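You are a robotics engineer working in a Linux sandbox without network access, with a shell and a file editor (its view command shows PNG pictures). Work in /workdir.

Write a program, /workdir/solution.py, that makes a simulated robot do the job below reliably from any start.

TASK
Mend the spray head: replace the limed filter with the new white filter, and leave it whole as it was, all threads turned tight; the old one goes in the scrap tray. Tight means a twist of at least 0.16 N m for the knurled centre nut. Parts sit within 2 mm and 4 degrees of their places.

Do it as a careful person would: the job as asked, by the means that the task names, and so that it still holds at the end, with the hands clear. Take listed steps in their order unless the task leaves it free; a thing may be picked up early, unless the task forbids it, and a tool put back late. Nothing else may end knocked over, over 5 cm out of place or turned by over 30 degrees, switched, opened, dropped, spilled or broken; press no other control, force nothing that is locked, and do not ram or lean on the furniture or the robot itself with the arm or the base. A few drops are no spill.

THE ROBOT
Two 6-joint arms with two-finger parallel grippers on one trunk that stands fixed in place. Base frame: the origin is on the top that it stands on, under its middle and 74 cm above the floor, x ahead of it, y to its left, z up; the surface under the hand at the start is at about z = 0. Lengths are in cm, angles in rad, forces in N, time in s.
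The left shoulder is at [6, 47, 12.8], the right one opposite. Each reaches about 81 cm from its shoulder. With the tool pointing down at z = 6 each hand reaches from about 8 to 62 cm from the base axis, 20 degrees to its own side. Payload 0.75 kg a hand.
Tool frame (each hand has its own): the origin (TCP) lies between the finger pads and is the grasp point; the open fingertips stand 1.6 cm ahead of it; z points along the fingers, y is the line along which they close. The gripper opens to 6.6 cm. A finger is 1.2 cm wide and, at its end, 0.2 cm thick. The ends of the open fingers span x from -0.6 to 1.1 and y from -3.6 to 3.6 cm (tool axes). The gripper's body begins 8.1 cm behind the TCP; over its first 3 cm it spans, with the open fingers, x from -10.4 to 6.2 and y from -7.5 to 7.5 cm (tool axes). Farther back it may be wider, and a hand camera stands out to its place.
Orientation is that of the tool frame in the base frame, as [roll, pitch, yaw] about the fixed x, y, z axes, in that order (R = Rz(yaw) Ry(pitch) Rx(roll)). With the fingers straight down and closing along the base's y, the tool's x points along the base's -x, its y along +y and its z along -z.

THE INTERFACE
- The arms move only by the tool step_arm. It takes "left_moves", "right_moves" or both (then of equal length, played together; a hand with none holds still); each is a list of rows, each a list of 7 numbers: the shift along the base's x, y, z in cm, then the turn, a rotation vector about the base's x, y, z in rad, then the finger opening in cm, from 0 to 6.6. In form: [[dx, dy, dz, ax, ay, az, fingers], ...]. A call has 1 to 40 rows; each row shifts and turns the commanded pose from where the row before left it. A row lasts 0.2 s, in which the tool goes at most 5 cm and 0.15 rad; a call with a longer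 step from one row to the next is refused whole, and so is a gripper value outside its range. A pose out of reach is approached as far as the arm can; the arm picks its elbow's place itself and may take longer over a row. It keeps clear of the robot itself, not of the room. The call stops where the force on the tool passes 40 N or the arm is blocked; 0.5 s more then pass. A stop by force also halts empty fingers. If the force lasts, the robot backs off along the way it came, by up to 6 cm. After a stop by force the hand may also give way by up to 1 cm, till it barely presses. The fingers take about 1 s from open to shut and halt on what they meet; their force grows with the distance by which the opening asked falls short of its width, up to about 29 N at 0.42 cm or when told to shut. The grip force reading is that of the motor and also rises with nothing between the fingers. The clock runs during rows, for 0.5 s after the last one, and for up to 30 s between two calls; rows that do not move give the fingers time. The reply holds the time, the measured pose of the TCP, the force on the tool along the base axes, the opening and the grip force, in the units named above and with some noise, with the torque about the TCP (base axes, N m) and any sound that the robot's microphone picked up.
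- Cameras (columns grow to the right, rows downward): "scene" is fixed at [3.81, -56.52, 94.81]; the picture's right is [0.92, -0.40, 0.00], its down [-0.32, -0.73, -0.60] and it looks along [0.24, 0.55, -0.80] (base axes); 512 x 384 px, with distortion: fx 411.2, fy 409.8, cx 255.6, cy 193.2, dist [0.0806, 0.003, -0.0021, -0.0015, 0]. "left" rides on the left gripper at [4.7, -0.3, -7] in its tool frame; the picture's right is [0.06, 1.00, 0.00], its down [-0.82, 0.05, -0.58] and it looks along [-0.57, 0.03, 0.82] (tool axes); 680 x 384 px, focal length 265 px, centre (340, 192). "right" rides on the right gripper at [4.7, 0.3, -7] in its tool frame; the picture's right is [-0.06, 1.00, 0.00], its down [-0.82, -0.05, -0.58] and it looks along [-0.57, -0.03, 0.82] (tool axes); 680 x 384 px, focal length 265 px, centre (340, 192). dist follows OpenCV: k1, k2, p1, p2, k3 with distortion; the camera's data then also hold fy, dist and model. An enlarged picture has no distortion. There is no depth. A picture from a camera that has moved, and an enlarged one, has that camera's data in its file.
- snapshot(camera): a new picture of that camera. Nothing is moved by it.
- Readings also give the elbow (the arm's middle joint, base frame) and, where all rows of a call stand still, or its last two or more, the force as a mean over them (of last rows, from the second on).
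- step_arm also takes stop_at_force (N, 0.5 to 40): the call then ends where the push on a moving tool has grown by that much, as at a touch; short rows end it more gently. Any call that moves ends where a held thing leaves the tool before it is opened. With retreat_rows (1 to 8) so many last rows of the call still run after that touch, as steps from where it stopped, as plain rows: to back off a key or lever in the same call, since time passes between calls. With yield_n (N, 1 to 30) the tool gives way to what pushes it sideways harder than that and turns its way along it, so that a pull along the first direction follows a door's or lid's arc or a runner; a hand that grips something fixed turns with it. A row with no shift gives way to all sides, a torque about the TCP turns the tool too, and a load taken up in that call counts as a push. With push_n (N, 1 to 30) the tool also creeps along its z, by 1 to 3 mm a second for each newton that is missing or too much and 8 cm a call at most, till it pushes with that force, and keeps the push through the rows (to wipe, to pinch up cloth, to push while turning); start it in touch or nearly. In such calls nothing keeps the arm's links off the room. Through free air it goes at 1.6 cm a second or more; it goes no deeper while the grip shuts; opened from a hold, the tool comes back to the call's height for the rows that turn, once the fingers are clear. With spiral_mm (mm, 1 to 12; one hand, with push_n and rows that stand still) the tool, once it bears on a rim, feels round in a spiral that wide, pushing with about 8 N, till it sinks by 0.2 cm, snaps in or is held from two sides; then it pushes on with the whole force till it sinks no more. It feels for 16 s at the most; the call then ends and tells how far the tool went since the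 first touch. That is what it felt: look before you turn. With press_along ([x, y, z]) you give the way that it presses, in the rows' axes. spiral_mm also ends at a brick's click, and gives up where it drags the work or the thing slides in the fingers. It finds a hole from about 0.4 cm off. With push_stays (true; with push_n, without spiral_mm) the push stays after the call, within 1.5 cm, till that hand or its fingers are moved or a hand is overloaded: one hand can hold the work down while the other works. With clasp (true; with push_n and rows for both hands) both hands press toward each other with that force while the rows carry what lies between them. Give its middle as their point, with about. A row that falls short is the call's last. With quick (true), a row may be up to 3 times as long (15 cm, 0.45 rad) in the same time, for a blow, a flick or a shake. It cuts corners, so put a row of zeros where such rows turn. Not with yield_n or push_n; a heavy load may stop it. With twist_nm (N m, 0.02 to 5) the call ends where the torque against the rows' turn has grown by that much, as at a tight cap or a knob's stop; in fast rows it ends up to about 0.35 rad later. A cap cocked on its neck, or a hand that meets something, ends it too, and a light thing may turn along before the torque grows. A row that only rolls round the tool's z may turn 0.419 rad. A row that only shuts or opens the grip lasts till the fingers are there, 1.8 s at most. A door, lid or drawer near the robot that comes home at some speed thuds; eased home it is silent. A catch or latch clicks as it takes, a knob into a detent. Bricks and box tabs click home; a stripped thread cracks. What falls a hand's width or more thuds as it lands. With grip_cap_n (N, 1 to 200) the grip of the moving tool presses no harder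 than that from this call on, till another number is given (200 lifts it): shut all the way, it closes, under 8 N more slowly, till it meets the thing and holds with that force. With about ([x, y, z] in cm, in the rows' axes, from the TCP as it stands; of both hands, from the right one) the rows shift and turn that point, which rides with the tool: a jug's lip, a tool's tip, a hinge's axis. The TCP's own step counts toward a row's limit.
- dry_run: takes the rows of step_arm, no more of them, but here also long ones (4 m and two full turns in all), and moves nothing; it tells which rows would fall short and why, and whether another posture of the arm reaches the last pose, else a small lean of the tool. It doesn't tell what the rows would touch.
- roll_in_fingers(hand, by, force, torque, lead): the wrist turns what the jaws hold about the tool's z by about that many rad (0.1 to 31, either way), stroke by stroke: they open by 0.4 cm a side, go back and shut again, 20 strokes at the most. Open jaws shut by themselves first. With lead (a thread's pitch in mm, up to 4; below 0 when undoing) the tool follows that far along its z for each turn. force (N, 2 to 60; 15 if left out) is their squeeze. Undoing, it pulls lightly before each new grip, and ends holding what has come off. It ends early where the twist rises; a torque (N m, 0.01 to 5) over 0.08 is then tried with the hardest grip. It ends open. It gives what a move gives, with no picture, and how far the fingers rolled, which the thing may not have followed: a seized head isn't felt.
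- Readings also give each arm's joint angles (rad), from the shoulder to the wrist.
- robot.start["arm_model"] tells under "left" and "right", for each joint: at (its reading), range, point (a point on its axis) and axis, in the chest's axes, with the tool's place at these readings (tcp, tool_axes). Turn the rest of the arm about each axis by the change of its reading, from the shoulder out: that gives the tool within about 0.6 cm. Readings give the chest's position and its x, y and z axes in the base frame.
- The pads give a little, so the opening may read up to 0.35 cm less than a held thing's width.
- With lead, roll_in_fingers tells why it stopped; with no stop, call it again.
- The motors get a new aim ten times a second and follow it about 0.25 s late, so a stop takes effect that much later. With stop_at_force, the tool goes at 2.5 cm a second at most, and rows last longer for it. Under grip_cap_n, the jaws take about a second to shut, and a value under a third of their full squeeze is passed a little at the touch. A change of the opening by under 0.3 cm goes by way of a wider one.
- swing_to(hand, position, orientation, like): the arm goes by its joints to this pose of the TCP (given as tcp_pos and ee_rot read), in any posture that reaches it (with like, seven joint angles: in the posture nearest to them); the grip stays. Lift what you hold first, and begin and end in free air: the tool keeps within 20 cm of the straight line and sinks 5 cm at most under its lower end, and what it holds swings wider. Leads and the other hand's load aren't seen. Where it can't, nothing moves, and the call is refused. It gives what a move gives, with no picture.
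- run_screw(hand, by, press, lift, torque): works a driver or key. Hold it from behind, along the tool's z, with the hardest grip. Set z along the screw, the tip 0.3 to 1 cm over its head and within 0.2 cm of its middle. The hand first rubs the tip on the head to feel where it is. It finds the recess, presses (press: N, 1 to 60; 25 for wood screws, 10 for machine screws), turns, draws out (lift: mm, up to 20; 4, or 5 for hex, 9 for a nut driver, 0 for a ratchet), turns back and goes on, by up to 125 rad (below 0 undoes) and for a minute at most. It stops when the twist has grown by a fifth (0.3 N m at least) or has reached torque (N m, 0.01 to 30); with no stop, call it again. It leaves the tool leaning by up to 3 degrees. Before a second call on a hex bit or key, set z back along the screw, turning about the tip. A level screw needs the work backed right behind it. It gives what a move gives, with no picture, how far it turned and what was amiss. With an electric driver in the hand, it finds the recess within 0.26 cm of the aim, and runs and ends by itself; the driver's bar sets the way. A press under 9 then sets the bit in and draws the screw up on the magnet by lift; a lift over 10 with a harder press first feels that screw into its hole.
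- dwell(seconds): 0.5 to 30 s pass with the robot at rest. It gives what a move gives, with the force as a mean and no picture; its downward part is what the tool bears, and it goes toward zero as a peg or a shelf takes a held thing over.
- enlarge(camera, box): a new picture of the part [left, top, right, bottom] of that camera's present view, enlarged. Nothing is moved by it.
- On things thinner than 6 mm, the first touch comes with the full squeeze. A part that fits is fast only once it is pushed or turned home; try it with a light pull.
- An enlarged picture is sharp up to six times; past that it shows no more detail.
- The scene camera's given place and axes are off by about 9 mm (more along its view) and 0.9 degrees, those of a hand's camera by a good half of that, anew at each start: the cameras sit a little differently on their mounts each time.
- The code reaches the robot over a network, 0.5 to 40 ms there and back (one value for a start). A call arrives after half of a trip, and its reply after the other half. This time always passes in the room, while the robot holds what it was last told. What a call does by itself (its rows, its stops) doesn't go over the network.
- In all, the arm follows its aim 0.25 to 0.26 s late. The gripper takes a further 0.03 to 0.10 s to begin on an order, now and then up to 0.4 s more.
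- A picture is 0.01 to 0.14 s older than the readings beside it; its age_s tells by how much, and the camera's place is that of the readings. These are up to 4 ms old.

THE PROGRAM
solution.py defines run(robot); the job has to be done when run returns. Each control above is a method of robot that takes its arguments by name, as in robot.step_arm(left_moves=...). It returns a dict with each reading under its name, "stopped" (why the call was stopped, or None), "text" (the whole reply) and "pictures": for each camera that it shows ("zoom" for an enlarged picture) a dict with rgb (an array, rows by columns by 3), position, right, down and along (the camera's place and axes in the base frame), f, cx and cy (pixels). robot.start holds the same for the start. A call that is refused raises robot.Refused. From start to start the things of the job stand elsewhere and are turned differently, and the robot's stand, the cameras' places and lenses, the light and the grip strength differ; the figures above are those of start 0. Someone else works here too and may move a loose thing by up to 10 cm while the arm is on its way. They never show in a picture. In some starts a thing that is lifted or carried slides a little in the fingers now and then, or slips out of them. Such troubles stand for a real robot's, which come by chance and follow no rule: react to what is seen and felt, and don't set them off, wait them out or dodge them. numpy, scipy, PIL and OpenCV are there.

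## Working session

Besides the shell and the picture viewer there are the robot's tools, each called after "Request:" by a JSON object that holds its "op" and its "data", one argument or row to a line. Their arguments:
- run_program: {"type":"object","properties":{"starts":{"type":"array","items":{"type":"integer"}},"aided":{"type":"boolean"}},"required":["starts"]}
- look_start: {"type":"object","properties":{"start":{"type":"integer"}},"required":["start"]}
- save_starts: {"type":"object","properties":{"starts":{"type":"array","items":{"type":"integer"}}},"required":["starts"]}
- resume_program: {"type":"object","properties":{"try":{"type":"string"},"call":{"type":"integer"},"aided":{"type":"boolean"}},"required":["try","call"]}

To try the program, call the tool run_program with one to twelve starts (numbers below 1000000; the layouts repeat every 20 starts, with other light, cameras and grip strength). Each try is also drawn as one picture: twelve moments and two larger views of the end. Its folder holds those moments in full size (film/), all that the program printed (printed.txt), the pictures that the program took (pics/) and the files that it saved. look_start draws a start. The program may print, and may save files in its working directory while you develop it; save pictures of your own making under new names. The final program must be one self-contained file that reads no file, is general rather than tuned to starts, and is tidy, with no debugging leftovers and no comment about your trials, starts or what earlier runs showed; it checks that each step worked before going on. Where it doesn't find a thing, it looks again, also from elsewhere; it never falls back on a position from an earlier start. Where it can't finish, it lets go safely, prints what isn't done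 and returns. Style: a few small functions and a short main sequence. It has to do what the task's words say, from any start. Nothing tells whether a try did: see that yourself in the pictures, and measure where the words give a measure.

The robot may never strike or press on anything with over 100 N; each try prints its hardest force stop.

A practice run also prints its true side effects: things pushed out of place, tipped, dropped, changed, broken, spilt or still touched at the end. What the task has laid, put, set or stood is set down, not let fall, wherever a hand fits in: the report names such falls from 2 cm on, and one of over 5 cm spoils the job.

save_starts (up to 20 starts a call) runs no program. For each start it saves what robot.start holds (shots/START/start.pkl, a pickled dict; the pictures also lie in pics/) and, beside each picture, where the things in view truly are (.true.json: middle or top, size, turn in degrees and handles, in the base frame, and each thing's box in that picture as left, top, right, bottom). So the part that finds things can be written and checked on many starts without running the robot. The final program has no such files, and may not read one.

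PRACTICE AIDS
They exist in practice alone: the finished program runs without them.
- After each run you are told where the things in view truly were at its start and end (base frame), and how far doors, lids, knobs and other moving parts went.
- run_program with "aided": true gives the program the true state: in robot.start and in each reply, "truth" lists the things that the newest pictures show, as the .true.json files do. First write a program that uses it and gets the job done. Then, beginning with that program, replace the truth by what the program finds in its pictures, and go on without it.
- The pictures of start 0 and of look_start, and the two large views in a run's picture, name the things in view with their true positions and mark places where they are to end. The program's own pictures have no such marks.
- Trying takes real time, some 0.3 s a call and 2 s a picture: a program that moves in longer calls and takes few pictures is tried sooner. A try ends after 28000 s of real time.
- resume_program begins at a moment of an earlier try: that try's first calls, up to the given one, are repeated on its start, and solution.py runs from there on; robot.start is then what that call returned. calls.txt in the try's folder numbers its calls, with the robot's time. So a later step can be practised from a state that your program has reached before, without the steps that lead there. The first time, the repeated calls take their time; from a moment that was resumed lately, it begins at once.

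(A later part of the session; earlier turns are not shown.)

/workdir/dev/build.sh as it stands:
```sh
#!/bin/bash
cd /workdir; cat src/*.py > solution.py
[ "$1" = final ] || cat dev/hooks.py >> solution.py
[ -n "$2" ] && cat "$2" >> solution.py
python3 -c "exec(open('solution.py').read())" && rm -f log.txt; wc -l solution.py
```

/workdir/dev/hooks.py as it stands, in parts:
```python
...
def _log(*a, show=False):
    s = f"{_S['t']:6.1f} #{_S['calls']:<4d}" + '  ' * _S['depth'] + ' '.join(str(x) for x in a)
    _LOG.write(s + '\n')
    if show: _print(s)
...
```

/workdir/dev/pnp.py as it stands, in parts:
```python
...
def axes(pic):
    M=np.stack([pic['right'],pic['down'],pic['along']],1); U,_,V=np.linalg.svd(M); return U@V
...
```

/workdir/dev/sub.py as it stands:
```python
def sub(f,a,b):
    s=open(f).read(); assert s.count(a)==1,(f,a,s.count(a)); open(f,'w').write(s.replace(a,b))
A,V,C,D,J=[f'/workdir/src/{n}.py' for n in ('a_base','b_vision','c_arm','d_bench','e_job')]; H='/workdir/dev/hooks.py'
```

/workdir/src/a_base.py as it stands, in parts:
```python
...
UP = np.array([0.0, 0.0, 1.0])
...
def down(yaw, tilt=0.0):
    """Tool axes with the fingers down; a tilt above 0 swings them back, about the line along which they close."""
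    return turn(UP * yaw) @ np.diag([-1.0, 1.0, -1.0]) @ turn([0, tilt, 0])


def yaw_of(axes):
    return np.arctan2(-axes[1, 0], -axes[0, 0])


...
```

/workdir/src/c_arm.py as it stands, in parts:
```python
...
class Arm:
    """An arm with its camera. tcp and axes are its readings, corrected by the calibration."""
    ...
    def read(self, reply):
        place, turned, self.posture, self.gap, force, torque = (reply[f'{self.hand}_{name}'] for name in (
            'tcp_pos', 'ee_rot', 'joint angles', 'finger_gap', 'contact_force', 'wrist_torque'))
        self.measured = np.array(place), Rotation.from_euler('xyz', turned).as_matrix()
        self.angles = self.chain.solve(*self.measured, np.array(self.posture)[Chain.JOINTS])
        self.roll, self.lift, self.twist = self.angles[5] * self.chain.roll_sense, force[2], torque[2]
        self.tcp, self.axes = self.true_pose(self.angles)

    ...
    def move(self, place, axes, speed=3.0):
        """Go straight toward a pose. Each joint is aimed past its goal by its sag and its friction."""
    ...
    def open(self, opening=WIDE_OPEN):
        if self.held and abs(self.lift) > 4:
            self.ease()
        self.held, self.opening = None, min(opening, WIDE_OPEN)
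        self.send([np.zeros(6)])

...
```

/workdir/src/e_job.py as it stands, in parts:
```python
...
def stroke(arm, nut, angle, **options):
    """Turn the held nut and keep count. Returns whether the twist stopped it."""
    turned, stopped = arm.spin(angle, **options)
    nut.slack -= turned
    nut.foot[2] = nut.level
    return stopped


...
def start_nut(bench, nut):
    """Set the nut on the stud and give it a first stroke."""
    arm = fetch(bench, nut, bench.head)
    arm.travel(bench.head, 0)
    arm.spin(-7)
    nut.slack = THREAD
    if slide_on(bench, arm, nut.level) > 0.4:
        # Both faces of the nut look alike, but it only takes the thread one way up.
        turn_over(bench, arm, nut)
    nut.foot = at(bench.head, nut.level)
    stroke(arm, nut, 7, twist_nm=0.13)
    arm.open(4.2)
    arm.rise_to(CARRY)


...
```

Request:
{"op": "run_program", "data": {
  "starts": [257,237,242,244,249,251,253,255],
  "aided": true
}}

```text
start 257: the program ran to its end; ended at 553 s after 442 calls; force stops 0; side effects: none; picture: runs/056_start257/film.png
truly, at the start (base frame, cm): white filter middle [38.2, -6.7, 1.3], turned -173.0 degrees; chrome shell middle [30.8, 14.0, 9.3], turned -90.0 degrees; spray rose middle [30.8, 14.0, 11.1], turned -90.0 degrees; knurled centre nut middle [30.8, 14.0, 12.5], turned -90.0 degrees; scrap tray top [21.3, 3.0, 0.4], turned 105.0 degrees; leaflet middle [52.1, 17.6, 13.3], turned -92.0 degrees; scrap tray middle [21.3, 3.0, 1.5], turned 105.0 degrees
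truly, at the end (base frame, cm): white filter middle [30.8, 14.1, 9.1], turned 124.0 degrees; chrome shell middle [30.8, 14.0, 9.3], turned -103.0 degrees; spray rose middle [30.8, 14.0, 11.1], turned -107.0 degrees; knurled centre nut middle [30.8, 14.0, 12.5], turned -5.0 degrees; limed filter middle [20.9, 2.9, 1.7], turned -90.0 degrees; scrap tray top [21.3, 3.0, 0.4], turned 105.0 degrees; leaflet middle [52.1, 17.6, 13.3], turned -92.0 degrees
 291.1 #232   FORCED new filter [-0.03  0.19  0.  ]
 333.2 #277   FORCED shell [-0.16 -0.01  0.  ]
 370.9 #318   FORCED rose [-0.03  0.18  0.  ]
 392.9 #330     FELT rose sank 2.62 in 14.0 Fz -1.2
 417.5 #355   FORCED nut [ 0.08 -0.13  0.  ]
 440.6 #364     FELT nut sank 0.56 in 17.2 Fz 11.6
 456.7 #376     FELT nut sank 0.6 in 7.2 Fz 0.6
 553.3 #442 PRINT The spray head is mended; the wrist read a twist of 0.30 N m on the nut.
 553.3 #442 END cpu 41

start 237: the program ran to its end; ended at 545 s after 422 calls; force stops 0; side effects: none; picture: runs/056_start237/film.png
truly, at the start (base frame, cm): white filter middle [38.2, -6.7, 1.3], turned -173.0 degrees; chrome shell middle [30.8, 14.0, 9.3], turned -90.0 degrees; spray rose middle [30.8, 14.0, 11.1], turned -90.0 degrees; knurled centre nut middle [30.8, 14.0, 12.5], turned -90.0 degrees; scrap tray top [21.3, 3.0, 0.4], turned 105.0 degrees; scrap tray middle [21.3, 3.0, 1.5], turned 105.0 degrees; leaflet middle [52.1, 17.6, 13.3], turned -92.0 degrees
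truly, at the end (base frame, cm): white filter middle [30.7, 14.0, 9.1], turned 124.0 degrees; chrome shell middle [30.9, 13.9, 9.3], turned -91.0 degrees; spray rose middle [30.8, 13.9, 11.1], turned -90.0 degrees; knurled centre nut middle [30.8, 14.0, 12.5], turned -1.0 degrees; limed filter middle [20.7, 3.1, 1.7], turned -90.0 degrees; scrap tray top [21.3, 3.0, 0.4], turned 105.0 degrees; leaflet middle [52.1, 17.6, 13.3], turned -92.0 degrees
 300.2 #230   FORCED new filter [-0.13 -0.12  0.  ]
 341.9 #273   FORCED shell [-0.13 -0.12  0.  ]
 360.7 #289     FELT shell sank 0.56 in 6.3 Fz 1.7
 386.9 #315   FORCED rose [-0.18  0.13  0.  ]
 405.7 #326     FELT rose sank 0.28 in 10.8 Fz 1.6
 431.5 #352   FORCED nut [0.17 0.17 0.  ]
 447.0 #359     FELT nut sank 0.48 in 11.6 Fz -0.1
 545.4 #422 PRINT The spray head is mended; the wrist read a twist of 0.31 N m on the nut.
 545.4 #422 END cpu 42

start 242: the program ran to its end; ended at 550 s after 450 calls; force stops 0; side effects: none; picture: runs/056_start242/film.png
truly, at the start (base frame, cm): white filter middle [22.2, -10.2, 1.3], turned 72.0 degrees; chrome shell middle [20.8, 4.0, 9.3], turned -90.0 degrees; spray rose middle [20.8, 4.0, 11.1], turned -90.0 degrees; knurled centre nut middle [20.8, 4.0, 12.5], turned -90.0 degrees; scrap tray top [8.3, -14.7, 0.4], turned 114.0 degrees; leaflet middle [48.0, -2.1, 13.3], turned -100.0 degrees; scrap tray middle [8.3, -14.7, 1.5], turned 114.0 degrees
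truly, at the end (base frame, cm): white filter middle [20.8, 4.0, 9.1], turned 73.0 degrees; chrome shell middle [20.9, 4.0, 9.3], turned -91.0 degrees; spray rose middle [20.8, 4.1, 11.1], turned -92.0 degrees; knurled centre nut middle [20.8, 4.0, 12.5], turned -12.0 degrees; limed filter middle [7.9, -14.9, 1.7], turned -84.0 degrees; scrap tray top [8.3, -14.7, 0.4], turned 114.0 degrees; descaler carton middle [51.8, 61.0, 3.0], turned -85.0 degrees
 320.9 #265   FORCED new filter [ 0.02 -0.23  0.  ]
 340.7 #275     FELT new filter sank 5.2 in 12.8 Fz 0.0
 365.4 #300   FORCED shell [-0.23 -0.06  0.  ]
 383.4 #315     FELT shell sank 0.72 in 6.8 Fz -0.7
 406.1 #338   FORCED rose [-0.1   0.16  0.  ]
 439.3 #374   FORCED nut [-0.09  0.2   0.  ]
 549.9 #450 PRINT The spray head is mended; the wrist read a twist of 0.32 N m on the nut.
 549.9 #450 END cpu 43

start 244: the program ran to its end; ended at 446 s after 372 calls; force stops 0; side effects: none; picture: runs/056_start244/film.png
truly, at the start (base frame, cm): white filter middle [9.2, 7.6, 1.3], turned 3.0 degrees; chrome shell middle [30.8, 14.0, 9.3], turned -90.0 degrees; spray rose middle [30.8, 14.0, 11.1], turned -90.0 degrees; knurled centre nut middle [30.8, 14.0, 12.5], turned -90.0 degrees; scrap tray top [31.4, 0.7, 0.4], turned -78.0 degrees; leaflet middle [55.1, 17.3, 13.3], turned -87.0 degrees; scrap tray middle [31.4, 0.7, 1.5], turned -78.0 degrees
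truly, at the end (base frame, cm): chrome shell middle [30.7, 14.0, 9.3], turned -91.0 degrees; spray rose middle [30.7, 14.0, 11.1], turned -91.0 degrees; knurled centre nut middle [30.8, 14.0, 12.5], turned -4.0 degrees; limed filter middle [31.3, 0.5, 1.7], turned -90.0 degrees; scrap tray top [31.4, 0.6, 0.4], turned -78.0 degrees; leaflet middle [55.1, 17.3, 13.3], turned -87.0 degrees
 221.3 #184   FORCED new filter [-0.13 -0.12  0.  ]
 258.4 #224   FORCED shell [-0.13 -0.12  0.  ]
 297.0 #265   FORCED rose [-0.18  0.13  0.  ]
 332.6 #303   FORCED nut [0.17 0.17 0.  ]
 350.2 #310     FELT nut sank 0.49 in 13.8 Fz 2.5
 445.6 #372 PRINT The spray head is mended; the wrist read a twist of 0.29 N m on the nut.
 445.6 #372 END cpu 37

start 249: the program ran to its end; ended at 562 s after 458 calls; force stops 0; side effects: none; picture: runs/056_start249/film.png
truly, at the start (base frame, cm): white filter middle [17.6, 1.1, 1.3], turned 15.0 degrees; chrome shell middle [20.8, 9.0, 9.3], turned -90.0 degrees; spray rose middle [20.8, 9.0, 11.1], turned -90.0 degrees; knurled centre nut middle [20.8, 9.0, 12.5], turned -90.0 degrees; scrap tray top [18.1, -9.9, 0.4], turned 163.0 degrees; leaflet middle [47.9, 5.2, 13.3], turned -94.0 degrees; scrap tray middle [18.1, -9.9, 1.5], turned 163.0 degrees
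truly, at the end (base frame, cm): chrome shell middle [20.9, 9.1, 9.3], turned -92.0 degrees; spray rose middle [20.8, 9.1, 11.1], turned -92.0 degrees; knurled centre nut middle [20.8, 9.0, 12.5], turned -22.0 degrees; limed filter middle [17.8, -9.6, 1.7], turned -91.0 degrees; scrap tray top [18.1, -9.8, 0.4], turned 163.0 degrees; descaler carton middle [51.8, 66.0, 3.0], turned -85.0 degrees
 281.3 #223   FORCED new filter [-0.18  0.09  0.  ]
 325.8 #270   FORCED shell [0.15 0.05 0.  ]
 366.1 #313   FORCED rose [-0.13 -0.17  0.  ]
 380.3 #324     FELT rose sank 1.68 in 6.6 Fz -2.2
 416.3 #362   FORCED nut [-0.19 -0.04  0.  ]
 437.1 #372     FELT nut sank 0.53 in 14.7 Fz 2.1
 455.4 #382     FELT nut sank 0.55 in 10.4 Fz 0.9
 562.5 #458 PRINT The spray head is mended; the wrist read a twist of 0.31 N m on the nut.
 562.5 #458 END cpu 44

start 251: the program ran to its end; ended at 643 s after 493 calls; force stops 0; side effects: none; picture: runs/056_start251/film.png
truly, at the start (base frame, cm): white filter middle [13.2, 17.2, 1.3], turned 15.0 degrees; chrome shell middle [20.8, 9.0, 9.3], turned -90.0 degrees; spray rose middle [20.8, 9.0, 11.1], turned -90.0 degrees; knurled centre nut middle [20.8, 9.0, 12.5], turned -90.0 degrees; scrap tray top [23.4, -20.5, 0.4], turned -51.0 degrees; leaflet middle [40.9, 20.9, 13.3], turned -86.0 degrees; scrap tray middle [23.4, -20.5, 1.5], turned -51.0 degrees
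truly, at the end (base frame, cm): chrome shell middle [20.9, 8.9, 9.3], turned -91.0 degrees; spray rose middle [20.8, 8.9, 11.1], turned -91.0 degrees; knurled centre nut middle [20.8, 9.0, 12.5], turned 8.0 degrees; limed filter middle [23.5, -20.5, 1.7], turned -90.0 degrees; scrap tray top [23.4, -20.5, 0.4], turned -51.0 degrees; leaflet middle [40.9, 20.9, 13.3], turned -86.0 degrees; scrap tray middle [23.4, -20.5, 1.5], turned -51.0 degrees; descaler carton middle [51.8, 66.0, 3.0], turned -85.0 degrees
 282.4 #225   FORCED new filter [0.28 0.02 0.  ]
 304.9 #239     FELT new filter sank 3.59 in 12.0 Fz -0.6
 333.1 #266   FORCED shell [-0.26 -0.04  0.  ]
 357.1 #283     FELT shell sank 0.72 in 10.0 Fz 0.0
 380.9 #306   FORCED rose [ 0.13 -0.2   0.  ]
 402.9 #318     FELT rose sank 0.51 in 14.0 Fz 0.8
 407.2 #323 PRINT Trouble: the rose sits badly in the fingers.
 466.3 #370     FELT rose sank 0.44 in 11.6 Fz 6.3
 492.0 #396   FORCED nut [-0.2  -0.22  0.  ]
 513.0 #406     FELT nut sank 0.62 in 13.6 Fz 3.4
 530.5 #421     FELT nut sank 0.5 in 5.4 Fz 3.2
 642.6 #493 PRINT The spray head is mended; the wrist read a twist of 0.32 N m on the nut.
 642.6 #493 END cpu 53

start 253: the program ran to its end; ended at 607 s after 479 calls; force stops 0; side effects: none; picture: runs/056_start253/film.png
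truly, at the start (base frame, cm): white filter middle [25.3, -7.4, 1.3], turned 170.0 degrees; chrome shell middle [30.8, 9.0, 9.3], turned -90.0 degrees; spray rose middle [30.8, 9.0, 11.1], turned -90.0 degrees; knurled centre nut middle [30.8, 9.0, 12.5], turned -90.0 degrees; scrap tray top [39.2, -11.4, 0.4], turned -16.0 degrees; scrap tray middle [39.2, -11.4, 1.5], turned -16.0 degrees; leaflet middle [60.3, 7.4, 13.3], turned -88.0 degrees
truly, at the end (base frame, cm): white filter middle [30.8, 9.0, 9.1], turned 169.0 degrees; chrome shell middle [30.8, 9.1, 9.3], turned -91.0 degrees; spray rose middle [30.8, 8.9, 11.1], turned -92.0 degrees; knurled centre nut middle [30.8, 9.0, 12.5], turned -4.0 degrees; limed filter middle [38.1, -10.9, 1.7], turned -90.0 degrees; scrap tray top [39.2, -11.4, 0.4], turned -16.0 degrees
 355.8 #279   FORCED new filter [-0.18  0.09  0.  ]
 395.9 #321   FORCED shell [0.15 0.05 0.  ]
 415.9 #337     FELT shell sank 0.66 in 7.1 Fz -0.7
 438.6 #360   FORCED rose [-0.13 -0.17  0.  ]
 448.9 #370     FELT rose sank 0.92 in 3.8 Fz 3.2
 472.7 #394   FORCED nut [-0.19 -0.04  0.  ]
 498.4 #406     FELT nut sank 0.7 in 18.2 Fz 0.3
 606.6 #479 PRINT The spray head is mended; the wrist read a twist of 0.31 N m on the nut.
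 606.6 #479 END cpu 51

start 255: the program ran to its end; ended at 559 s after 439 calls; force stops 0; side effects: none; picture: runs/056_start255/film.png
truly, at the start (base frame, cm): white filter middle [17.5, 0.0, 1.3], turned 115.0 degrees; chrome shell middle [15.8, 14.0, 9.3], turned -90.0 degrees; spray rose middle [15.8, 14.0, 11.1], turned -90.0 degrees; knurled centre nut middle [15.8, 14.0, 12.5], turned -90.0 degrees; scrap tray top [15.3, -11.5, 0.4], turned -85.0 degrees; leaflet middle [41.1, 23.6, 13.3], turned -94.0 degrees
truly, at the end (base frame, cm): chrome shell middle [15.7, 14.1, 9.3], turned -91.0 degrees; spray rose middle [15.7, 14.0, 11.1], turned -92.0 degrees; knurled centre nut middle [15.8, 14.0, 12.5], turned -9.0 degrees; limed filter middle [14.4, -11.7, 1.7], turned -10.0 degrees; scrap tray top [15.3, -11.5, 0.4], turned -85.0 degrees; leaflet middle [41.1, 23.6, 13.3], turned -94.0 degrees; descaler carton middle [46.8, 71.0, 3.0], turned -85.0 degrees
 230.8 #179 PRINT Trouble: the limed filter is not where it was.
 320.0 #247   FORCED new filter [ 0.01 -0.26  0.  ]
 340.6 #263     FELT new filter sank 3.51 in 8.6 Fz 1.9
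 365.7 #288   FORCED shell [-0.06  0.15  0.  ]
 385.2 #307     FELT shell sank 0.58 in 4.4 Fz 0.9
 407.6 #330   FORCED rose [-0.06 -0.27  0.  ]
 420.0 #340     FELT rose sank 0.98 in 5.8 Fz 0.4
 447.5 #368   FORCED nut [ 0.1 -0.2  0. ]
 459.9 #374     FELT nut sank 0.56 in 9.4 Fz 4.5
 558.7 #439 PRINT The spray head is mended; the wrist read a twist of 0.32 N m on the nut.
 558.7 #439 END cpu 44
```

```bash
cd /workdir; f=$(find runs/056_start257 -name log.txt); awk '/> fit rose/{p=1} p' $f | grep -v "  move " | cut -c1-220 | tail -90
```

```text
 395.5 #334       best_yaw left nut [18.98 19.02  1.95] 4.220000000000001 (0.30000000000000004, 3.1711350316118407)
 395.5 #334     plan_grip left nut (0.30000000000000004, 4.220000000000001, 1.95)
 400.4 #339     face v055_nut [18.89 18.98  1.11] share 0.81 lean [3.1 1.5] off guess [-0.1  -0.03 -0.29] err [ 0.49 -0.12 -0.29] tilt 0 cpu 0.5
 400.4 #339       best_yaw left nut [18.89 18.98  1.66] 4.220000000000001 (0.30000000000000004, 3.1608889804750486)
 400.4 #339     plan_grip left nut (0.30000000000000004, 4.220000000000001, 1.95)
 403.0 #342     face v056_nut [18.99 19.05  0.81] share 0.92 lean [0.6 0.1] off guess [ 0.11  0.07 -0.29] err [ 0.59 -0.05 -0.59] tilt 0 cpu 0.5
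 404.6 #344     face v057_nut [18.98 19.07  0.97] share 0.97 lean [ 0.5 -0.2] off guess [-0.01  0.02  0.15] err [ 0.58 -0.03 -0.43] tilt 0 cpu 0.4
 408.6 #348     lower left [19.03 19.09  1.52] -> False tcp [18.99 19.15  1.44] tilt [0.  0.2] Fz 0.8 Tz 0.05 gap 4.19 q6 1.41
 410.4 #350     grip left nut -> None tcp [19.03 19.03  1.43] tilt [0.1 0.1] Fz -0.1 Tz -0.01 gap 2.58 q6 1.41
 410.4 #350     way_out nut [0. 0. 0.]
 417.5 #355   spin left -7 -> (-1.9297410222151488, False) tcp [31.25 13.97 18.5 ] tilt [-0.1  0. ] Fz 0.0 Tz -0.03 gap 2.58 q6 2.83
 417.5 #355   FORCED nut [ 0.08 -0.13  0.  ]
 417.5 #355   > slide_on left 12.540000000000001
 417.5 #356       TRUTH knurled centre nut [18.4, 19.1, 0.7] -> [30.9, 13.8, 17.8] tilt 0 yaw 25.0
 417.5 #356       face v058_nut [0.09 0.03 0.33] share 0.96 lean [ 2.  -0.4] off guess [-0.18  0.03 -0.42] err [-30.81 -13.77 -18.17] tilt 0 cpu 0.5
 417.5 #356     upright left 1.9375083992196191 nut tilt [0. 0.] foot in tool [ 0.12 -0.02  1.61] bias [-0.06  0.01 -0.12] foot [31.31 13.87 16.89] Fz 0.0
 423.4 #362     lower left [31.32 13.94 13.55] -> True tcp [31.31 13.85 14.4 ] tilt [-0.  -0.6] Fz 14.0 Tz 0.02 gap 2.58 q6 2.82
 423.4 #363       TRUTH knurled centre nut [30.9, 13.8, 17.8] -> [30.9, 13.6, 13.7] tilt 2 yaw 26.0
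 423.4 #363       face v059_nut [0.12 0.03 0.31] share 0.92 lean [ 0.1 -0.3] off guess [-0.15  0.03 -0.44] err [-30.78 -13.57 -14.09] tilt 2 cpu 0.4
 423.4 #363     upright left 1.9375083992196191 nut tilt [0. 0.] foot in tool [ 0.14 -0.02  1.59] bias [-0.06  0.01 -0.12] foot [31.38 13.73 12.82] Fz 14.0
 440.6 #364     feel_in left -> None tcp [31.46 13.57 13.85] tilt [ 0.4 -0.6] Fz 11.6 Tz 0.05 gap 2.51 q6 2.83
 440.6 #364     FELT nut sank 0.56 in 17.2 Fz 11.6
 440.6 #365       TRUTH knurled centre nut [30.9, 13.6, 13.7] -> [31.1, 13.3, 13.4] tilt 32 yaw 33.0
 440.6 #365       face v060_nut [0.61 0.01 0.01] share 0.97 lean [-20.    1.3] off guess [ 0.34  0.01 -0.74] err [-30.49 -13.29 -14.09] tilt 32 cpu 0.4
 440.6 #365     upright left 1.9375083992196191 nut tilt [  6.1 -15.8] foot in tool [ 0.25 -0.04  1.24] bias [-0.06  0.01 -0.12] foot [31.71 13.02 12.74] Fz 11.6
 444.5 #369       TRUTH knurled centre nut [31.1, 13.3, 13.4] -> [31.1, 13.4, 17.8] tilt 33 yaw 33.0
 444.5 #369       face v061_nut [ 0.61  0.   -0.04] share 0.94 lean [-17.9  -0.2] off guess [ 0.34  0.   -0.79] err [-30.49 -13.4  -18.54] tilt 33 cpu 0.4
 444.5 #369     upright left 1.9375083992196191 nut tilt [  6.1 -15.8] foot in tool [ 0.26 -0.05  1.19] bias [-0.06  0.01 -0.12] foot [31.72 13.05 17.19] Fz 2.6
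 449.5 #374     lower left [31.04 14.52 13.  ] -> True tcp [31.15 14.44 14.11] tilt [  6.2 -16. ] Fz 8.5 Tz -0.07 gap 2.51 q6 2.72
 449.5 #375       TRUTH knurled centre nut [31.1, 13.4, 17.8] -> [30.9, 14.0, 13.8] tilt 16 yaw 34.0
 449.5 #375       face v062_nut [0.6  0.01 0.02] share 0.92 lean [-20.4   1.2] off guess [ 0.33  0.01 -0.73] err [-30.3  -13.99 -14.48] tilt 16 cpu 0.5
 449.5 #375     upright left 1.9375083992196191 nut tilt [  6.1 -15.8] foot in tool [ 0.25 -0.04  1.25] bias [-0.06  0.01 -0.12] foot [31.41 13.89 12.99] Fz 8.5
 456.7 #376       STOPPED stopped in row 2 (left hand): it sank and bears again, or is held from two sides; the commanded pose is now the measured one
 456.7 #376     feel_in left -> None tcp [31.13 14.24 13.51] tilt [  6.4 -16.4] Fz 0.6 Tz -0.03 gap 2.51 q6 2.72
 456.7 #376     FELT nut sank 0.6 in 7.2 Fz 0.6
 456.7 #377       TRUTH knurled centre nut [30.9, 14.0, 13.8] -> [30.8, 14.0, 13.2] tilt 0 yaw 36.0
 456.7 #377       face v063_nut [ 0.25  0.04 -0.09] share 0.86 lean [-12.7   0.7] off guess [-0.02  0.04 -0.84] err [-30.55 -13.96 -13.99] tilt 0 cpu 0.5
 456.7 #377     upright left 1.9375083992196191 nut tilt [  4.5 -11.8] foot in tool [-0.01 -0.01  1.16] bias [-0.06  0.01 -0.12] foot [31.23 14.01 12.38] Fz 0.6
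 458.8 #378     STOPPED stopped in row 4 (left hand): the torque grew by the amount asked; the commanded pose is now the measured one
 458.8 #378   spin left 7 -> (1.0080406698772402, True) tcp [31.2  14.21 13.51] tilt [  5.5 -16.8] Fz -1.6 Tz -0.04 gap 2.65 q6 1.72
 459.7 #379   open left 4.2 -> None tcp [31.4  14.13 13.7 ] tilt [  6.  -17.2] Fz 1.4 Tz -0.01 gap 4.13 q6 1.72
 468.4 #386   lower left [31.31 13.98 14.62] -> False tcp [31.31 13.97 14.68] tilt [ 0.  -0.1] Fz 2.4 Tz 0.01 gap 4.19 q6 0.89
 470.0 #387   spin left -7 -> (-1.9475182110851605, False) tcp [31.29 13.97 14.41] tilt [-0.2  0.1] Fz 2.6 Tz 0.02 gap 4.19 q6 2.84
 471.8 #389   grip left nut -> None tcp [31.25 14.01 14.43] tilt [-0.3  0.3] Fz 1.7 Tz 0.05 gap 2.55 q6 2.84
 475.2 #390   spin left 7 -> (5.6767755890650555, False) tcp [31.23 14.   14.33] tilt [-0.1  0.5] Fz -0.5 Tz 0.02 gap 2.54 q6 -2.84
 476.1 #391   open left 3.8 -> None tcp [31.2  13.97 14.34] tilt [-0.2  0.4] Fz -0.6 Tz 0.04 gap 3.84 q6 -2.85
 479.4 #392   spin left -7 -> (-5.691959757103328, False) tcp [31.2  13.97 14.39] tilt [-0.3  0.3] Fz 0.6 Tz 0.0 gap 3.84 q6 2.84
 481.9 #395   grip left nut -> None tcp [31.27 13.94 14.37] tilt [-0.2  0.2] Fz 0.1 Tz -0.03 gap 2.58 q6 2.84
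 485.2 #396   spin left 7 -> (5.676790307428165, False) tcp [31.28 13.94 14.3 ] tilt [-0.2  0.1] Fz -1.3 Tz 0.0 gap 2.53 q6 -2.84
 486.2 #397   open left 3.8 -> None tcp [31.2  14.03 14.3 ] tilt [-0.5  0.4] Fz -1.3 Tz 0.02 gap 3.75 q6 -2.85
 489.5 #398   spin left -7 -> (-5.689295746540594, False) tcp [31.23 13.99 14.35] tilt [-0.4  0.2] Fz -1.8 Tz -0.01 gap 3.75 q6 2.84
 491.2 #400   grip left nut -> None tcp [31.28 14.04 14.37] tilt [-0.3  0.3] Fz -0.3 Tz 0.01 gap 2.57 q6 2.83
 494.6 #401   spin left 7 -> (5.661033960598365, False) tcp [31.25 14.01 14.3 ] tilt [-0.3  0.3] Fz 0.2 Tz 0.0 gap 2.57 q6 -2.83
 495.5 #402   open left 3.8 -> None tcp [31.22 13.98 14.3 ] tilt [-0.4  0.3] Fz 0.1 Tz -0.01 gap 3.73 q6 -2.85
 498.8 #403   spin left -7 -> (-5.682876588897521, False) tcp [31.21 13.95 14.32] tilt [-0.4  0.2] Fz 1.5 Tz 0.01 gap 3.73 q6 2.84
 500.7 #405   grip left nut -> None tcp [31.28 13.99 14.34] tilt [-0.4  0.4] Fz 0.7 Tz 0.03 gap 2.59 q6 2.83
 504.0 #406   spin left 7 -> (5.66085569644299, False) tcp [31.26 13.95 14.26] tilt [-0.4  0.4] Fz -0.5 Tz 0.03 gap 2.59 q6 -2.83
 504.9 #407   open left 3.8 -> None tcp [31.22 13.92 14.26] tilt [-0.4  0.2] Fz -0.4 Tz -0.02 gap 3.77 q6 -2.84
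 508.2 #408   spin left -7 -> (-5.669848376839472, False) tcp [31.14 13.93 14.32] tilt [-0.6  0.4] Fz -0.5 Tz 0.04 gap 3.77 q6 2.83
 512.5 #413   grip left nut -> None tcp [31.31 13.9  13.87] tilt [0.2 0. ] Fz -0.2 Tz 0.0 gap 2.55 q6 2.83
 515.8 #414   spin left 7 -> (5.667276215052752, False) tcp [31.33 13.94 13.79] tilt [ 0.1 -0.1] Fz -0.4 Tz 0.08 gap 2.52 q6 -2.84
 516.8 #415   open left 3.8 -> None tcp [31.29 13.92 13.8 ] tilt [ 0.1 -0.2] Fz 0.6 Tz 0.03 gap 3.79 q6 -2.85
 520.1 #416   spin left -7 -> (-5.689118900371303, False) tcp [31.29 13.96 13.8 ] tilt [0.1 0. ] Fz 0.7 Tz 0.0 gap 3.79 q6 2.84
 521.9 #418   grip left nut -> None tcp [31.29 13.95 13.8 ] tilt [0.1 0. ] Fz -0.2 Tz 0.01 gap 2.49 q6 2.84
 525.3 #419   spin left 7 -> (5.672564297070756, False) tcp [31.32 13.95 13.73] tilt [ 0.1 -0.1] Fz 0.1 Tz 0.04 gap 2.49 q6 -2.84
 526.2 #420   open left 3.8 -> None tcp [31.36 13.98 13.73] tilt [ 0.2 -0. ] Fz -0.2 Tz 0.05 gap 3.83 q6 -2.84
 529.5 #421   spin left -7 -> (-5.673356627937937, False) tcp [31.26 13.99 13.75] tilt [0.1 0.2] Fz 0.0 Tz 0.03 gap 3.83 q6 2.83
 531.2 #423   grip left nut -> None tcp [31.27 14.   13.76] tilt [0.1 0.2] Fz -0.1 Tz 0.02 gap 2.58 q6 2.82
 533.5 #424     STOPPED stopped in row 9 (left hand): the torque grew by the amount asked; the commanded pose is now the measured one
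 533.5 #424   spin left 7 -> (2.920749146497314, True) tcp [31.32 13.93 13.71] tilt [ 0.1 -0. ] Fz 1.3 Tz -0.26 gap 2.51 q6 -0.10
 533.5 #424   > tighten left nut
 534.6 #425     spin left 0.12 -> (0.08024175497752317, False) tcp [31.32 13.93 13.71] tilt [ 0.2 -0.1] Fz 1.9 Tz 0.26 gap 2.51 q6 -0.18
 535.7 #426     spin left 0.12 -> (0.11696056487072859, False) tcp [31.31 13.93 13.71] tilt [ 0.1 -0.1] Fz 0.1 Tz 0.26 gap 2.51 q6 -0.29
 536.8 #427     spin left 0.12 -> (0.12180060820251004, False) tcp [31.31 13.94 13.72] tilt [ 0.  -0.1] Fz -0.3 Tz 0.28 gap 2.51 q6 -0.42
 538.0 #428     spin left 0.12 -> (0.11939573942815729, False) tcp [31.3  13.94 13.71] tilt [-0.  -0.1] Fz 2.2 Tz 0.31 gap 2.51 q6 -0.53
 538.9 #429   open left 4.2 -> None tcp [31.29 13.94 13.71] tilt [-0.2 -0.2] Fz 0.6 Tz 0.01 gap 4.2 q6 -0.56
 542.3 #433   TRUTH chrome shell [30.7, 13.9, 9.3] -> [30.8, 14.0, 9.3] tilt 0 yaw -103.0
 542.3 #433   TRUTH spray rose [30.7, 14.0, 11.1] -> [30.8, 14.0, 11.1] tilt 0 yaw -107.0
 542.3 #433   TRUTH knurled centre nut [30.8, 14.0, 13.2] -> [30.8, 14.0, 12.5] tilt 0 yaw -5.0
 542.3 #433   face v064_nut [31.26 14.08 13.4 ] share 0.85 lean [ 0.5 -1.2] off guess [-0.05  0.1   0.16] err [0.46 0.08 0.2 ] tilt 0 cpu 0.3
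 542.3 #433 > scrap limed filter
 545.4 #435   face v065_limed_filter [21.58  2.71  2.98] share 0.99 lean [1.6 0.7] off guess [0.06 0.01 0.  ] err [ 0.68 -0.19  0.03] tilt 0 cpu 0.3
 545.4 #436   patch v066_patch [array([22.38,  2.77,  0.  ])] [21.3, 3.0, 1.5]
 545.4 #436 > let_go
 546.5 #437   open left 7.1 -> None tcp [22.36  2.79 17.81] tilt [-0.3  0.8] Fz -2.5 Tz -0.04 gap 6.58 q6 1.18
 548.1 #439   open right 4.76 -> None tcp [ 27.52 -47.12  27.18] tilt [ 0.5 -0.1] Fz 0.2 Tz 0.02 gap 4.77 q6 0.01
 552.6 #441 move left [27.99 47.03 27.  ]  err [-0.3  -0.2  -0.55] rot [ 0.   0.6 -0.3] Fz -3.0 gap 6.58
 553.3 #442 move right [ 27.99 -46.97  27.  ]  err [ 0.12 -0.02  0.02] rot [-0.  -0.  -0.1] Fz -2.7 gap 4.77
 553.3 #442 PRINT The spray head is mended; the wrist read a twist of 0.30 N m on the nut.
 553.3 #442 END cpu 41
```

```bash
cd /workdir; python3 - <<'E'
exec(open('dev/sub.py').read())
sub(J, '''    """Set the nut on the stud and give it a first stroke."""''', '''    """Set the nut on the stud, and give it a first stroke if the hand stands straight over it."""''')
sub(J, """    stroke(arm, nut, 7, twist_nm=0.13)
    arm.open(4.2)
""", """    if np.hypot(*arm.axes[:2, 2]) < 0.1:
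        stroke(arm, nut, 7, twist_nm=0.13)
    arm.open(4.2)
""")
E
cat > dev/x_lean.py <<'E'

# grip the nut with a leaning hand when it is fetched back, so that it sits crooked in the fingers
_grip = Arm.grip; _L = dict(on=False)
_start_nut = start_nut
def start_nut(bench, nut):
    _L['on'] = True
    return _start_nut(bench, nut)
def grip(s, part):
    if _L['on'] and part.name == 'nut' and s.tcp[2] < 5:
        _L['on'] = False; t = (0.2, -0.2, 0.28, -0.14)[int(s.tcp[0] * 100) % 4]; axes = s.axes; place = s.tcp
        s.move(place + UP * 0.1, down(yaw_of(axes), t), 1); _grip(s, part); _log('LEANED', t, show=True)
        s.move(s.tcp + UP * 2, s.axes, 0.7); s.move(s.tcp + UP * 2, axes, 0.7)
    else: _grip(s, part)
Arm.grip = grip
_slide = slide_on
def slide_on(bench, arm, depth):
    r = _slide(bench, arm, depth)
    if arm.held.name == 'nut': _log('NUT ON, lean', np.hypot(*arm.axes[:2, 2]).round(2), show=True)
    return r
E
dev/build.sh dev dev/x_lean.py
```

```text
1425 solution.py
```

Request:
{"op": "run_program", "data": {
  "starts": [257,241,244,246,248,250],
  "aided": true
}}

```text
start 257: the program ran to its end; ended at 517 s after 435 calls; force stops 0; side effects: none; picture: runs/057_start257/film.png
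truly, at the start (base frame, cm): white filter middle [38.2, -6.7, 1.3], turned -173.0 degrees; chrome shell middle [30.8, 14.0, 9.3], turned -90.0 degrees; spray rose middle [30.8, 14.0, 11.1], turned -90.0 degrees; knurled centre nut middle [30.8, 14.0, 12.5], turned -90.0 degrees; scrap tray top [21.3, 3.0, 0.4], turned 105.0 degrees; leaflet middle [52.1, 17.6, 13.3], turned -92.0 degrees; scrap tray middle [21.3, 3.0, 1.5], turned 105.0 degrees
truly, at the end (base frame, cm): white filter middle [30.8, 13.9, 9.1], turned -144.0 degrees; chrome shell middle [30.8, 14.1, 9.3], turned -91.0 degrees; spray rose middle [30.7, 14.0, 11.1], turned -92.0 degrees; knurled centre nut middle [30.8, 14.0, 12.5], turned -13.0 degrees; limed filter middle [20.7, 2.8, 1.7], turned -90.0 degrees; scrap tray top [21.3, 3.0, 0.4], turned 105.0 degrees; leaflet middle [52.1, 17.6, 13.3], turned -92.0 degrees
 398.6 #351     LEANED 0.2
 415.3 #368   NUT ON, lean 0.11
 516.7 #435 PRINT The spray head is mended; the wrist read a twist of 0.34 N m on the nut.
 516.7 #435 END cpu 39

start 241: the program ran to its end; ended at 558 s after 456 calls; force stops 0; side effects: none; picture: runs/057_start241/film.png
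truly, at the start (base frame, cm): white filter middle [26.0, 3.1, 1.3], turned -175.0 degrees; chrome shell middle [20.8, -1.0, 9.3], turned -90.0 degrees; spray rose middle [20.8, -1.0, 11.1], turned -90.0 degrees; knurled centre nut middle [20.8, -1.0, 12.5], turned -90.0 degrees; scrap tray top [15.4, -26.9, 0.4], turned -101.0 degrees; leaflet middle [39.3, 8.7, 13.3], turned -91.0 degrees; scrap tray middle [15.4, -26.9, 1.5], turned -101.0 degrees
truly, at the end (base frame, cm): white filter middle [20.8, -1.1, 9.1], turned 117.0 degrees; chrome shell middle [20.7, -1.0, 9.3], turned -91.0 degrees; spray rose middle [20.8, -1.1, 11.1], turned -91.0 degrees; knurled centre nut middle [20.8, -1.0, 12.5], turned -19.0 degrees; limed filter middle [15.2, -26.8, 1.7], turned -77.0 degrees; scrap tray top [15.4, -26.8, 0.4], turned -101.0 degrees; descaler carton middle [51.8, 56.0, 3.0], turned -85.0 degrees; scrap tray middle [15.4, -26.8, 1.5], turned -101.0 degrees; leaflet middle [39.3, 8.7, 13.3], turned -91.0 degrees
 435.1 #368     LEANED -0.14
 450.9 #383   NUT ON, lean 0.14
 558.1 #456 PRINT The spray head is mended; the wrist read a twist of 0.33 N m on the nut.
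 558.1 #456 END cpu 44

start 244: the program ran to its end; ended at 451 s after 382 calls; force stops 0; side effects: none; picture: runs/057_start244/film.png
truly, at the start (base frame, cm): white filter middle [9.2, 7.6, 1.3], turned 3.0 degrees; chrome shell middle [30.8, 14.0, 9.3], turned -90.0 degrees; spray rose middle [30.8, 14.0, 11.1], turned -90.0 degrees; knurled centre nut middle [30.8, 14.0, 12.5], turned -90.0 degrees; scrap tray top [31.4, 0.7, 0.4], turned -78.0 degrees; leaflet middle [55.1, 17.3, 13.3], turned -87.0 degrees; scrap tray middle [31.4, 0.7, 1.5], turned -78.0 degrees
truly, at the end (base frame, cm): chrome shell middle [30.8, 14.0, 9.3], turned -96.0 degrees; spray rose middle [30.9, 14.0, 11.1], turned -90.0 degrees; knurled centre nut middle [30.8, 14.0, 12.5], turned -1.0 degrees; limed filter middle [31.2, 0.5, 1.7], turned -105.0 degrees; scrap tray top [31.4, 0.7, 0.4], turned -78.0 degrees; leaflet middle [55.1, 17.3, 13.3], turned -87.0 degrees
 320.1 #298     LEANED 0.2
 350.4 #313   NUT ON, lean 0.17
 450.6 #382 PRINT The spray head is mended; the wrist read a twist of 0.29 N m on the nut.
 450.6 #382 END cpu 34

start 246: the program ran to its end; ended at 574 s after 483 calls; force stops 0; side effects: none; picture: runs/057_start246/film.png
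truly, at the start (base frame, cm): white filter middle [16.3, 8.1, 1.3], turned 126.0 degrees; chrome shell middle [25.8, 19.0, 9.3], turned -90.0 degrees; spray rose middle [25.8, 19.0, 11.1], turned -90.0 degrees; knurled centre nut middle [25.8, 19.0, 12.5], turned -90.0 degrees; scrap tray top [18.4, -8.0, 0.4], turned -75.0 degrees; leaflet middle [51.3, 27.7, 13.3], turned -84.0 degrees
truly, at the end (base frame, cm): chrome shell middle [25.7, 19.0, 9.3], turned -91.0 degrees; spray rose middle [25.9, 19.0, 11.1], turned -92.0 degrees; knurled centre nut middle [25.8, 19.0, 12.5], turned -13.0 degrees; limed filter middle [17.9, -8.1, 1.7], turned -119.0 degrees; scrap tray top [18.4, -8.0, 0.4], turned -75.0 degrees; leaflet middle [51.3, 27.7, 13.3], turned -84.0 degrees
 228.8 #183 PRINT Trouble: the limed filter is not where it was.
 452.8 #396     LEANED -0.2
 467.8 #411   NUT ON, lean 0.16
 573.9 #483 PRINT The spray head is mended; the wrist read a twist of 0.29 N m on the nut.
 573.9 #483 END cpu 43

start 248: the program ran to its end; ended at 652 s after 519 calls; force stops 0; side effects: none; picture: runs/057_start248/film.png
truly, at the start (base frame, cm): white filter middle [33.8, 17.1, 1.3], turned -125.0 degrees; chrome shell middle [30.8, 4.0, 9.3], turned -90.0 degrees; spray rose middle [30.8, 4.0, 11.1], turned -90.0 degrees; knurled centre nut middle [30.8, 4.0, 12.5], turned -90.0 degrees; scrap tray top [26.9, -19.3, 0.4], turned -112.0 degrees; scrap tray middle [26.9, -19.3, 1.5], turned -112.0 degrees; leaflet middle [53.7, 3.1, 13.3], turned -95.0 degrees
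truly, at the end (base frame, cm): white filter middle [30.8, 4.0, 9.1], turned -136.0 degrees; chrome shell middle [30.8, 4.0, 9.3], turned -87.0 degrees; spray rose middle [30.8, 4.0, 11.1], turned -92.0 degrees; knurled centre nut middle [30.8, 4.0, 12.5], turned -12.0 degrees; limed filter middle [26.7, -19.2, 1.7], turned -62.0 degrees; scrap tray top [26.9, -19.3, 0.4], turned -112.0 degrees; scrap tray middle [26.9, -19.3, 1.5], turned -112.0 degrees; descaler carton middle [61.8, 61.0, 3.0], turned -85.0 degrees
 348.9 #289 PRINT Trouble: the shell is not where it was.
 474.5 #407     LEANED 0.28
 545.2 #449   NUT ON, lean 0.01
 651.9 #519 PRINT The spray head is mended; the wrist read a twist of 0.34 N m on the nut.
 651.9 #519 END cpu 49

start 250: the program ran to its end; ended at 473 s after 389 calls; force stops 0; side effects: none; picture: runs/057_start250/film.png
truly, at the start (base frame, cm): white filter middle [32.9, 21.6, 1.3], turned -18.0 degrees; chrome shell middle [20.8, 14.0, 9.3], turned -90.0 degrees; spray rose middle [20.8, 14.0, 11.1], turned -90.0 degrees; knurled centre nut middle [20.8, 14.0, 12.5], turned -90.0 degrees; scrap tray top [20.9, -7.1, 0.4], turned -82.0 degrees; leaflet middle [50.0, 21.9, 13.3], turned -90.0 degrees
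truly, at the end (base frame, cm): white filter middle [20.8, 14.0, 9.1], turned -18.0 degrees; chrome shell middle [20.7, 13.9, 9.3], turned -90.0 degrees; spray rose middle [20.8, 13.9, 11.1], turned -92.0 degrees; knurled centre nut middle [20.8, 14.0, 12.5], turned -16.0 degrees; limed filter middle [20.1, -7.9, 1.7], turned -90.0 degrees; scrap tray top [20.9, -7.1, 0.4], turned -82.0 degrees; leaflet middle [50.0, 21.9, 13.3], turned -90.0 degrees; descaler carton middle [51.8, 71.0, 3.0], turned -85.0 degrees
 356.6 #309     LEANED -0.2
 371.3 #323   NUT ON, lean 0.15
 472.9 #389 PRINT The spray head is mended; the wrist read a twist of 0.31 N m on the nut.
 472.9 #389 END cpu 35
```

```bash
cd /workdir; f=$(find runs/057_start248 -name log.txt); awk '/LEANED/{p=1} /NUT ON/{print; p=0} p' $f | grep -v "  move " | cut -c1-210 | head -70
```

```text
 474.5 #407     LEANED 0.28
 477.1 #409     way_out nut [0. 0. 0.]
 483.8 #414   spin left -7 -> (-1.7512101203604118, False) tcp [30.54  3.7  18.68] tilt [ 0.3 -0.2] Fz -1.9 Tz -0.01 gap 2.49 q6 2.83
 483.8 #414   > slide_on left 12.540000000000001
 483.8 #415       TRUTH knurled centre nut [20.7, 13.3, 0.7] -> [30.8, 4.4, 17.1] tilt 14 yaw 26.0
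 483.8 #415       face v069_nut [-0.4   0.01  1.14] share 0.88 lean [-12.    1.1] off guess [-0.67  0.01  0.39] err [-31.2   -4.39 -16.66] tilt 14 cpu 0.8
 483.8 #415     upright left 1.7575103668936607 nut tilt [  2.2 -11.8] foot in tool [-0.54 -0.03  2.23] bias [-0.06  0.08 -0.31] foot [30.56  3.77 16.39] Fz -1.9
 490.9 #422     lower left [30.51  3.63 14.23] -> True tcp [30.54  3.7  14.87] tilt [  2.5 -12.1] Fz 14.9 Tz -0.02 gap 2.49 q6 2.78
 490.9 #423       TRUTH knurled centre nut [30.8, 4.4, 17.1] -> [30.8, 4.0, 13.2] tilt 0 yaw 26.0
 490.9 #423       face v070_nut [-0.31  0.01  0.99] share 0.99 lean [-7.1 -4.2] off guess [-0.58  0.01  0.24] err [-31.11  -3.99 -12.91] tilt 0 cpu 0.5
 490.9 #423     upright left 1.7575103668936607 nut tilt [ 1.3 -7. ] foot in tool [-0.35 -0.04  2.08] bias [-0.06  0.08 -0.31] foot [30.56  3.79 12.76] Fz 14.9
 507.2 #424       STOPPED stopped in row 2 (left hand): it sank and bears again, or is held from two sides; the commanded pose is now the measured one
 507.2 #424     feel_in left -> None tcp [30.55  3.62 14.65] tilt [  2.  -12.2] Fz -5.8 Tz 0.0 gap 2.49 q6 2.76
 507.2 #425       face v071_nut [-0.35  0.01  0.75] share 0.99 lean [-7.9 -4.6] off guess [-0.62  0.01 -0.  ] err [-31.15  -3.99 -13.15] tilt 0 cpu 0.5
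 507.2 #425     upright left 1.7575103668936607 nut tilt [ 1.5 -7.8] foot in tool [-0.41 -0.03  1.84] bias [-0.06  0.08 -0.31] foot [30.56  3.77 12.77] Fz -5.8
 511.2 #429       TRUTH knurled centre nut [30.8, 4.0, 13.2] -> [30.9, 4.0, 17.3] tilt 0 yaw 26.0
 511.2 #429       face v072_nut [-0.39  0.02  0.83] share 1.0 lean [-7.8 -0.4] off guess [-0.66  0.02  0.08] err [-31.29  -3.98 -17.17] tilt 0 cpu 0.9
 511.2 #429     upright left 1.7575103668936607 nut tilt [ 1.5 -7.7] foot in tool [-0.45 -0.03  1.92] bias [-0.06  0.08 -0.31] foot [30.64  3.76 16.73] Fz 1.1
 515.4 #433     lower left [30.53  3.51 13.9 ] -> True tcp [30.55  3.59 15.1 ] tilt [ 1.5 -7.5] Fz 13.4 Tz -0.06 gap 2.49 q6 2.80
 515.4 #434       TRUTH knurled centre nut [30.9, 4.0, 17.3] -> [30.8, 4.1, 13.7] tilt 5 yaw 27.0
 515.4 #434       face v073_nut [-0.39  0.02  0.81] share 0.96 lean [-8.   0.2] off guess [-0.66  0.02  0.06] err [-31.19  -4.08 -13.59] tilt 5 cpu 0.6
 515.4 #434     upright left 1.7575103668936607 nut tilt [ 1.5 -7.9] foot in tool [-0.45 -0.03  1.9 ] bias [-0.06  0.08 -0.31] foot [30.55  3.77 13.16] Fz 13.4
 533.5 #435     feel_in left -> None tcp [30.56  3.5  14.31] tilt [ 1.6 -9.6] Fz 12.4 Tz 0.01 gap 2.49 q6 2.77
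 533.5 #436       TRUTH knurled centre nut [30.8, 4.1, 13.7] -> [30.8, 4.0, 13.2] tilt 0 yaw 26.0
 533.5 #436       face v074_nut [-0.36  0.02  0.41] share 0.97 lean [-5.4 -2.7] off guess [-0.63  0.02 -0.34] err [-31.16  -3.98 -13.49] tilt 0 cpu 0.5
 533.5 #436     upright left 1.7575103668936607 nut tilt [ 1.  -5.3] foot in tool [-0.37 -0.03  1.5 ] bias [-0.06  0.08 -0.31] foot [30.55  3.72 12.78] Fz 12.4
 537.8 #440       TRUTH knurled centre nut [30.8, 4.0, 13.2] -> [30.8, 4.2, 16.9] tilt 4 yaw 25.0
 537.8 #440       face v075_nut [-0.07  0.02  0.72] share 0.98 lean [-1.3 -0.6] off guess [-0.34  0.02 -0.03] err [-30.87  -4.18 -16.88] tilt 4 cpu 0.5
 537.8 #440     upright left 1.7575103668936607 nut tilt [0. 0.] foot in tool [ 0.03 -0.03  1.81] bias [-0.06  0.08 -0.31] foot [30.5   4.05 16.36] Fz 2.7
 545.2 #448     lower left [30.49  3.72 13.75] -> True tcp [30.5   3.69 14.38] tilt [ 0.3 -0.3] Fz 15.0 Tz -0.03 gap 2.49 q6 2.84
 545.2 #449       TRUTH knurled centre nut [30.8, 4.2, 16.9] -> [30.8, 4.0, 13.2] tilt 0 yaw 26.0
 545.2 #449       face v076_nut [-0.21 -0.    0.82] share 0.93 lean [1.1 0.2] off guess [-0.48 -0.    0.07] err [-31.01  -4.   -13.08] tilt 0 cpu 0.3
 545.2 #449     upright left 1.7575103668936607 nut tilt [0. 0.] foot in tool [-0.12 -0.05  1.91] bias [-0.06  0.08 -0.31] foot [30.52  3.82 12.47] Fz 15.0
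 545.2 #449   NUT ON, lean 0.01
```

```bash
cd /workdir; dev/build.sh final; diff solution_final_050.py solution.py; awk 'length>120' solution.py | wc -l; grep -n "open(\|_log\|truth\|pickle" solution.py | grep -v "arm.open\|self.open\|def open"
```

```text
1307 solution.py
520a521
>         self.aim = self.measured  # the commanded pose has crept along, whether or not the call was stopped
1191c1192
<     """Set the nut on the stud and give it a first stroke."""
---
>     """Set the nut on the stud, and give it a first stroke if the hand stands straight over it."""
1200c1201,1202
<     stroke(arm, nut, 7, twist_nm=0.13)
---
>     if np.hypot(*arm.axes[:2, 2]) < 0.1:
>         stroke(arm, nut, 7, twist_nm=0.13)
0
```

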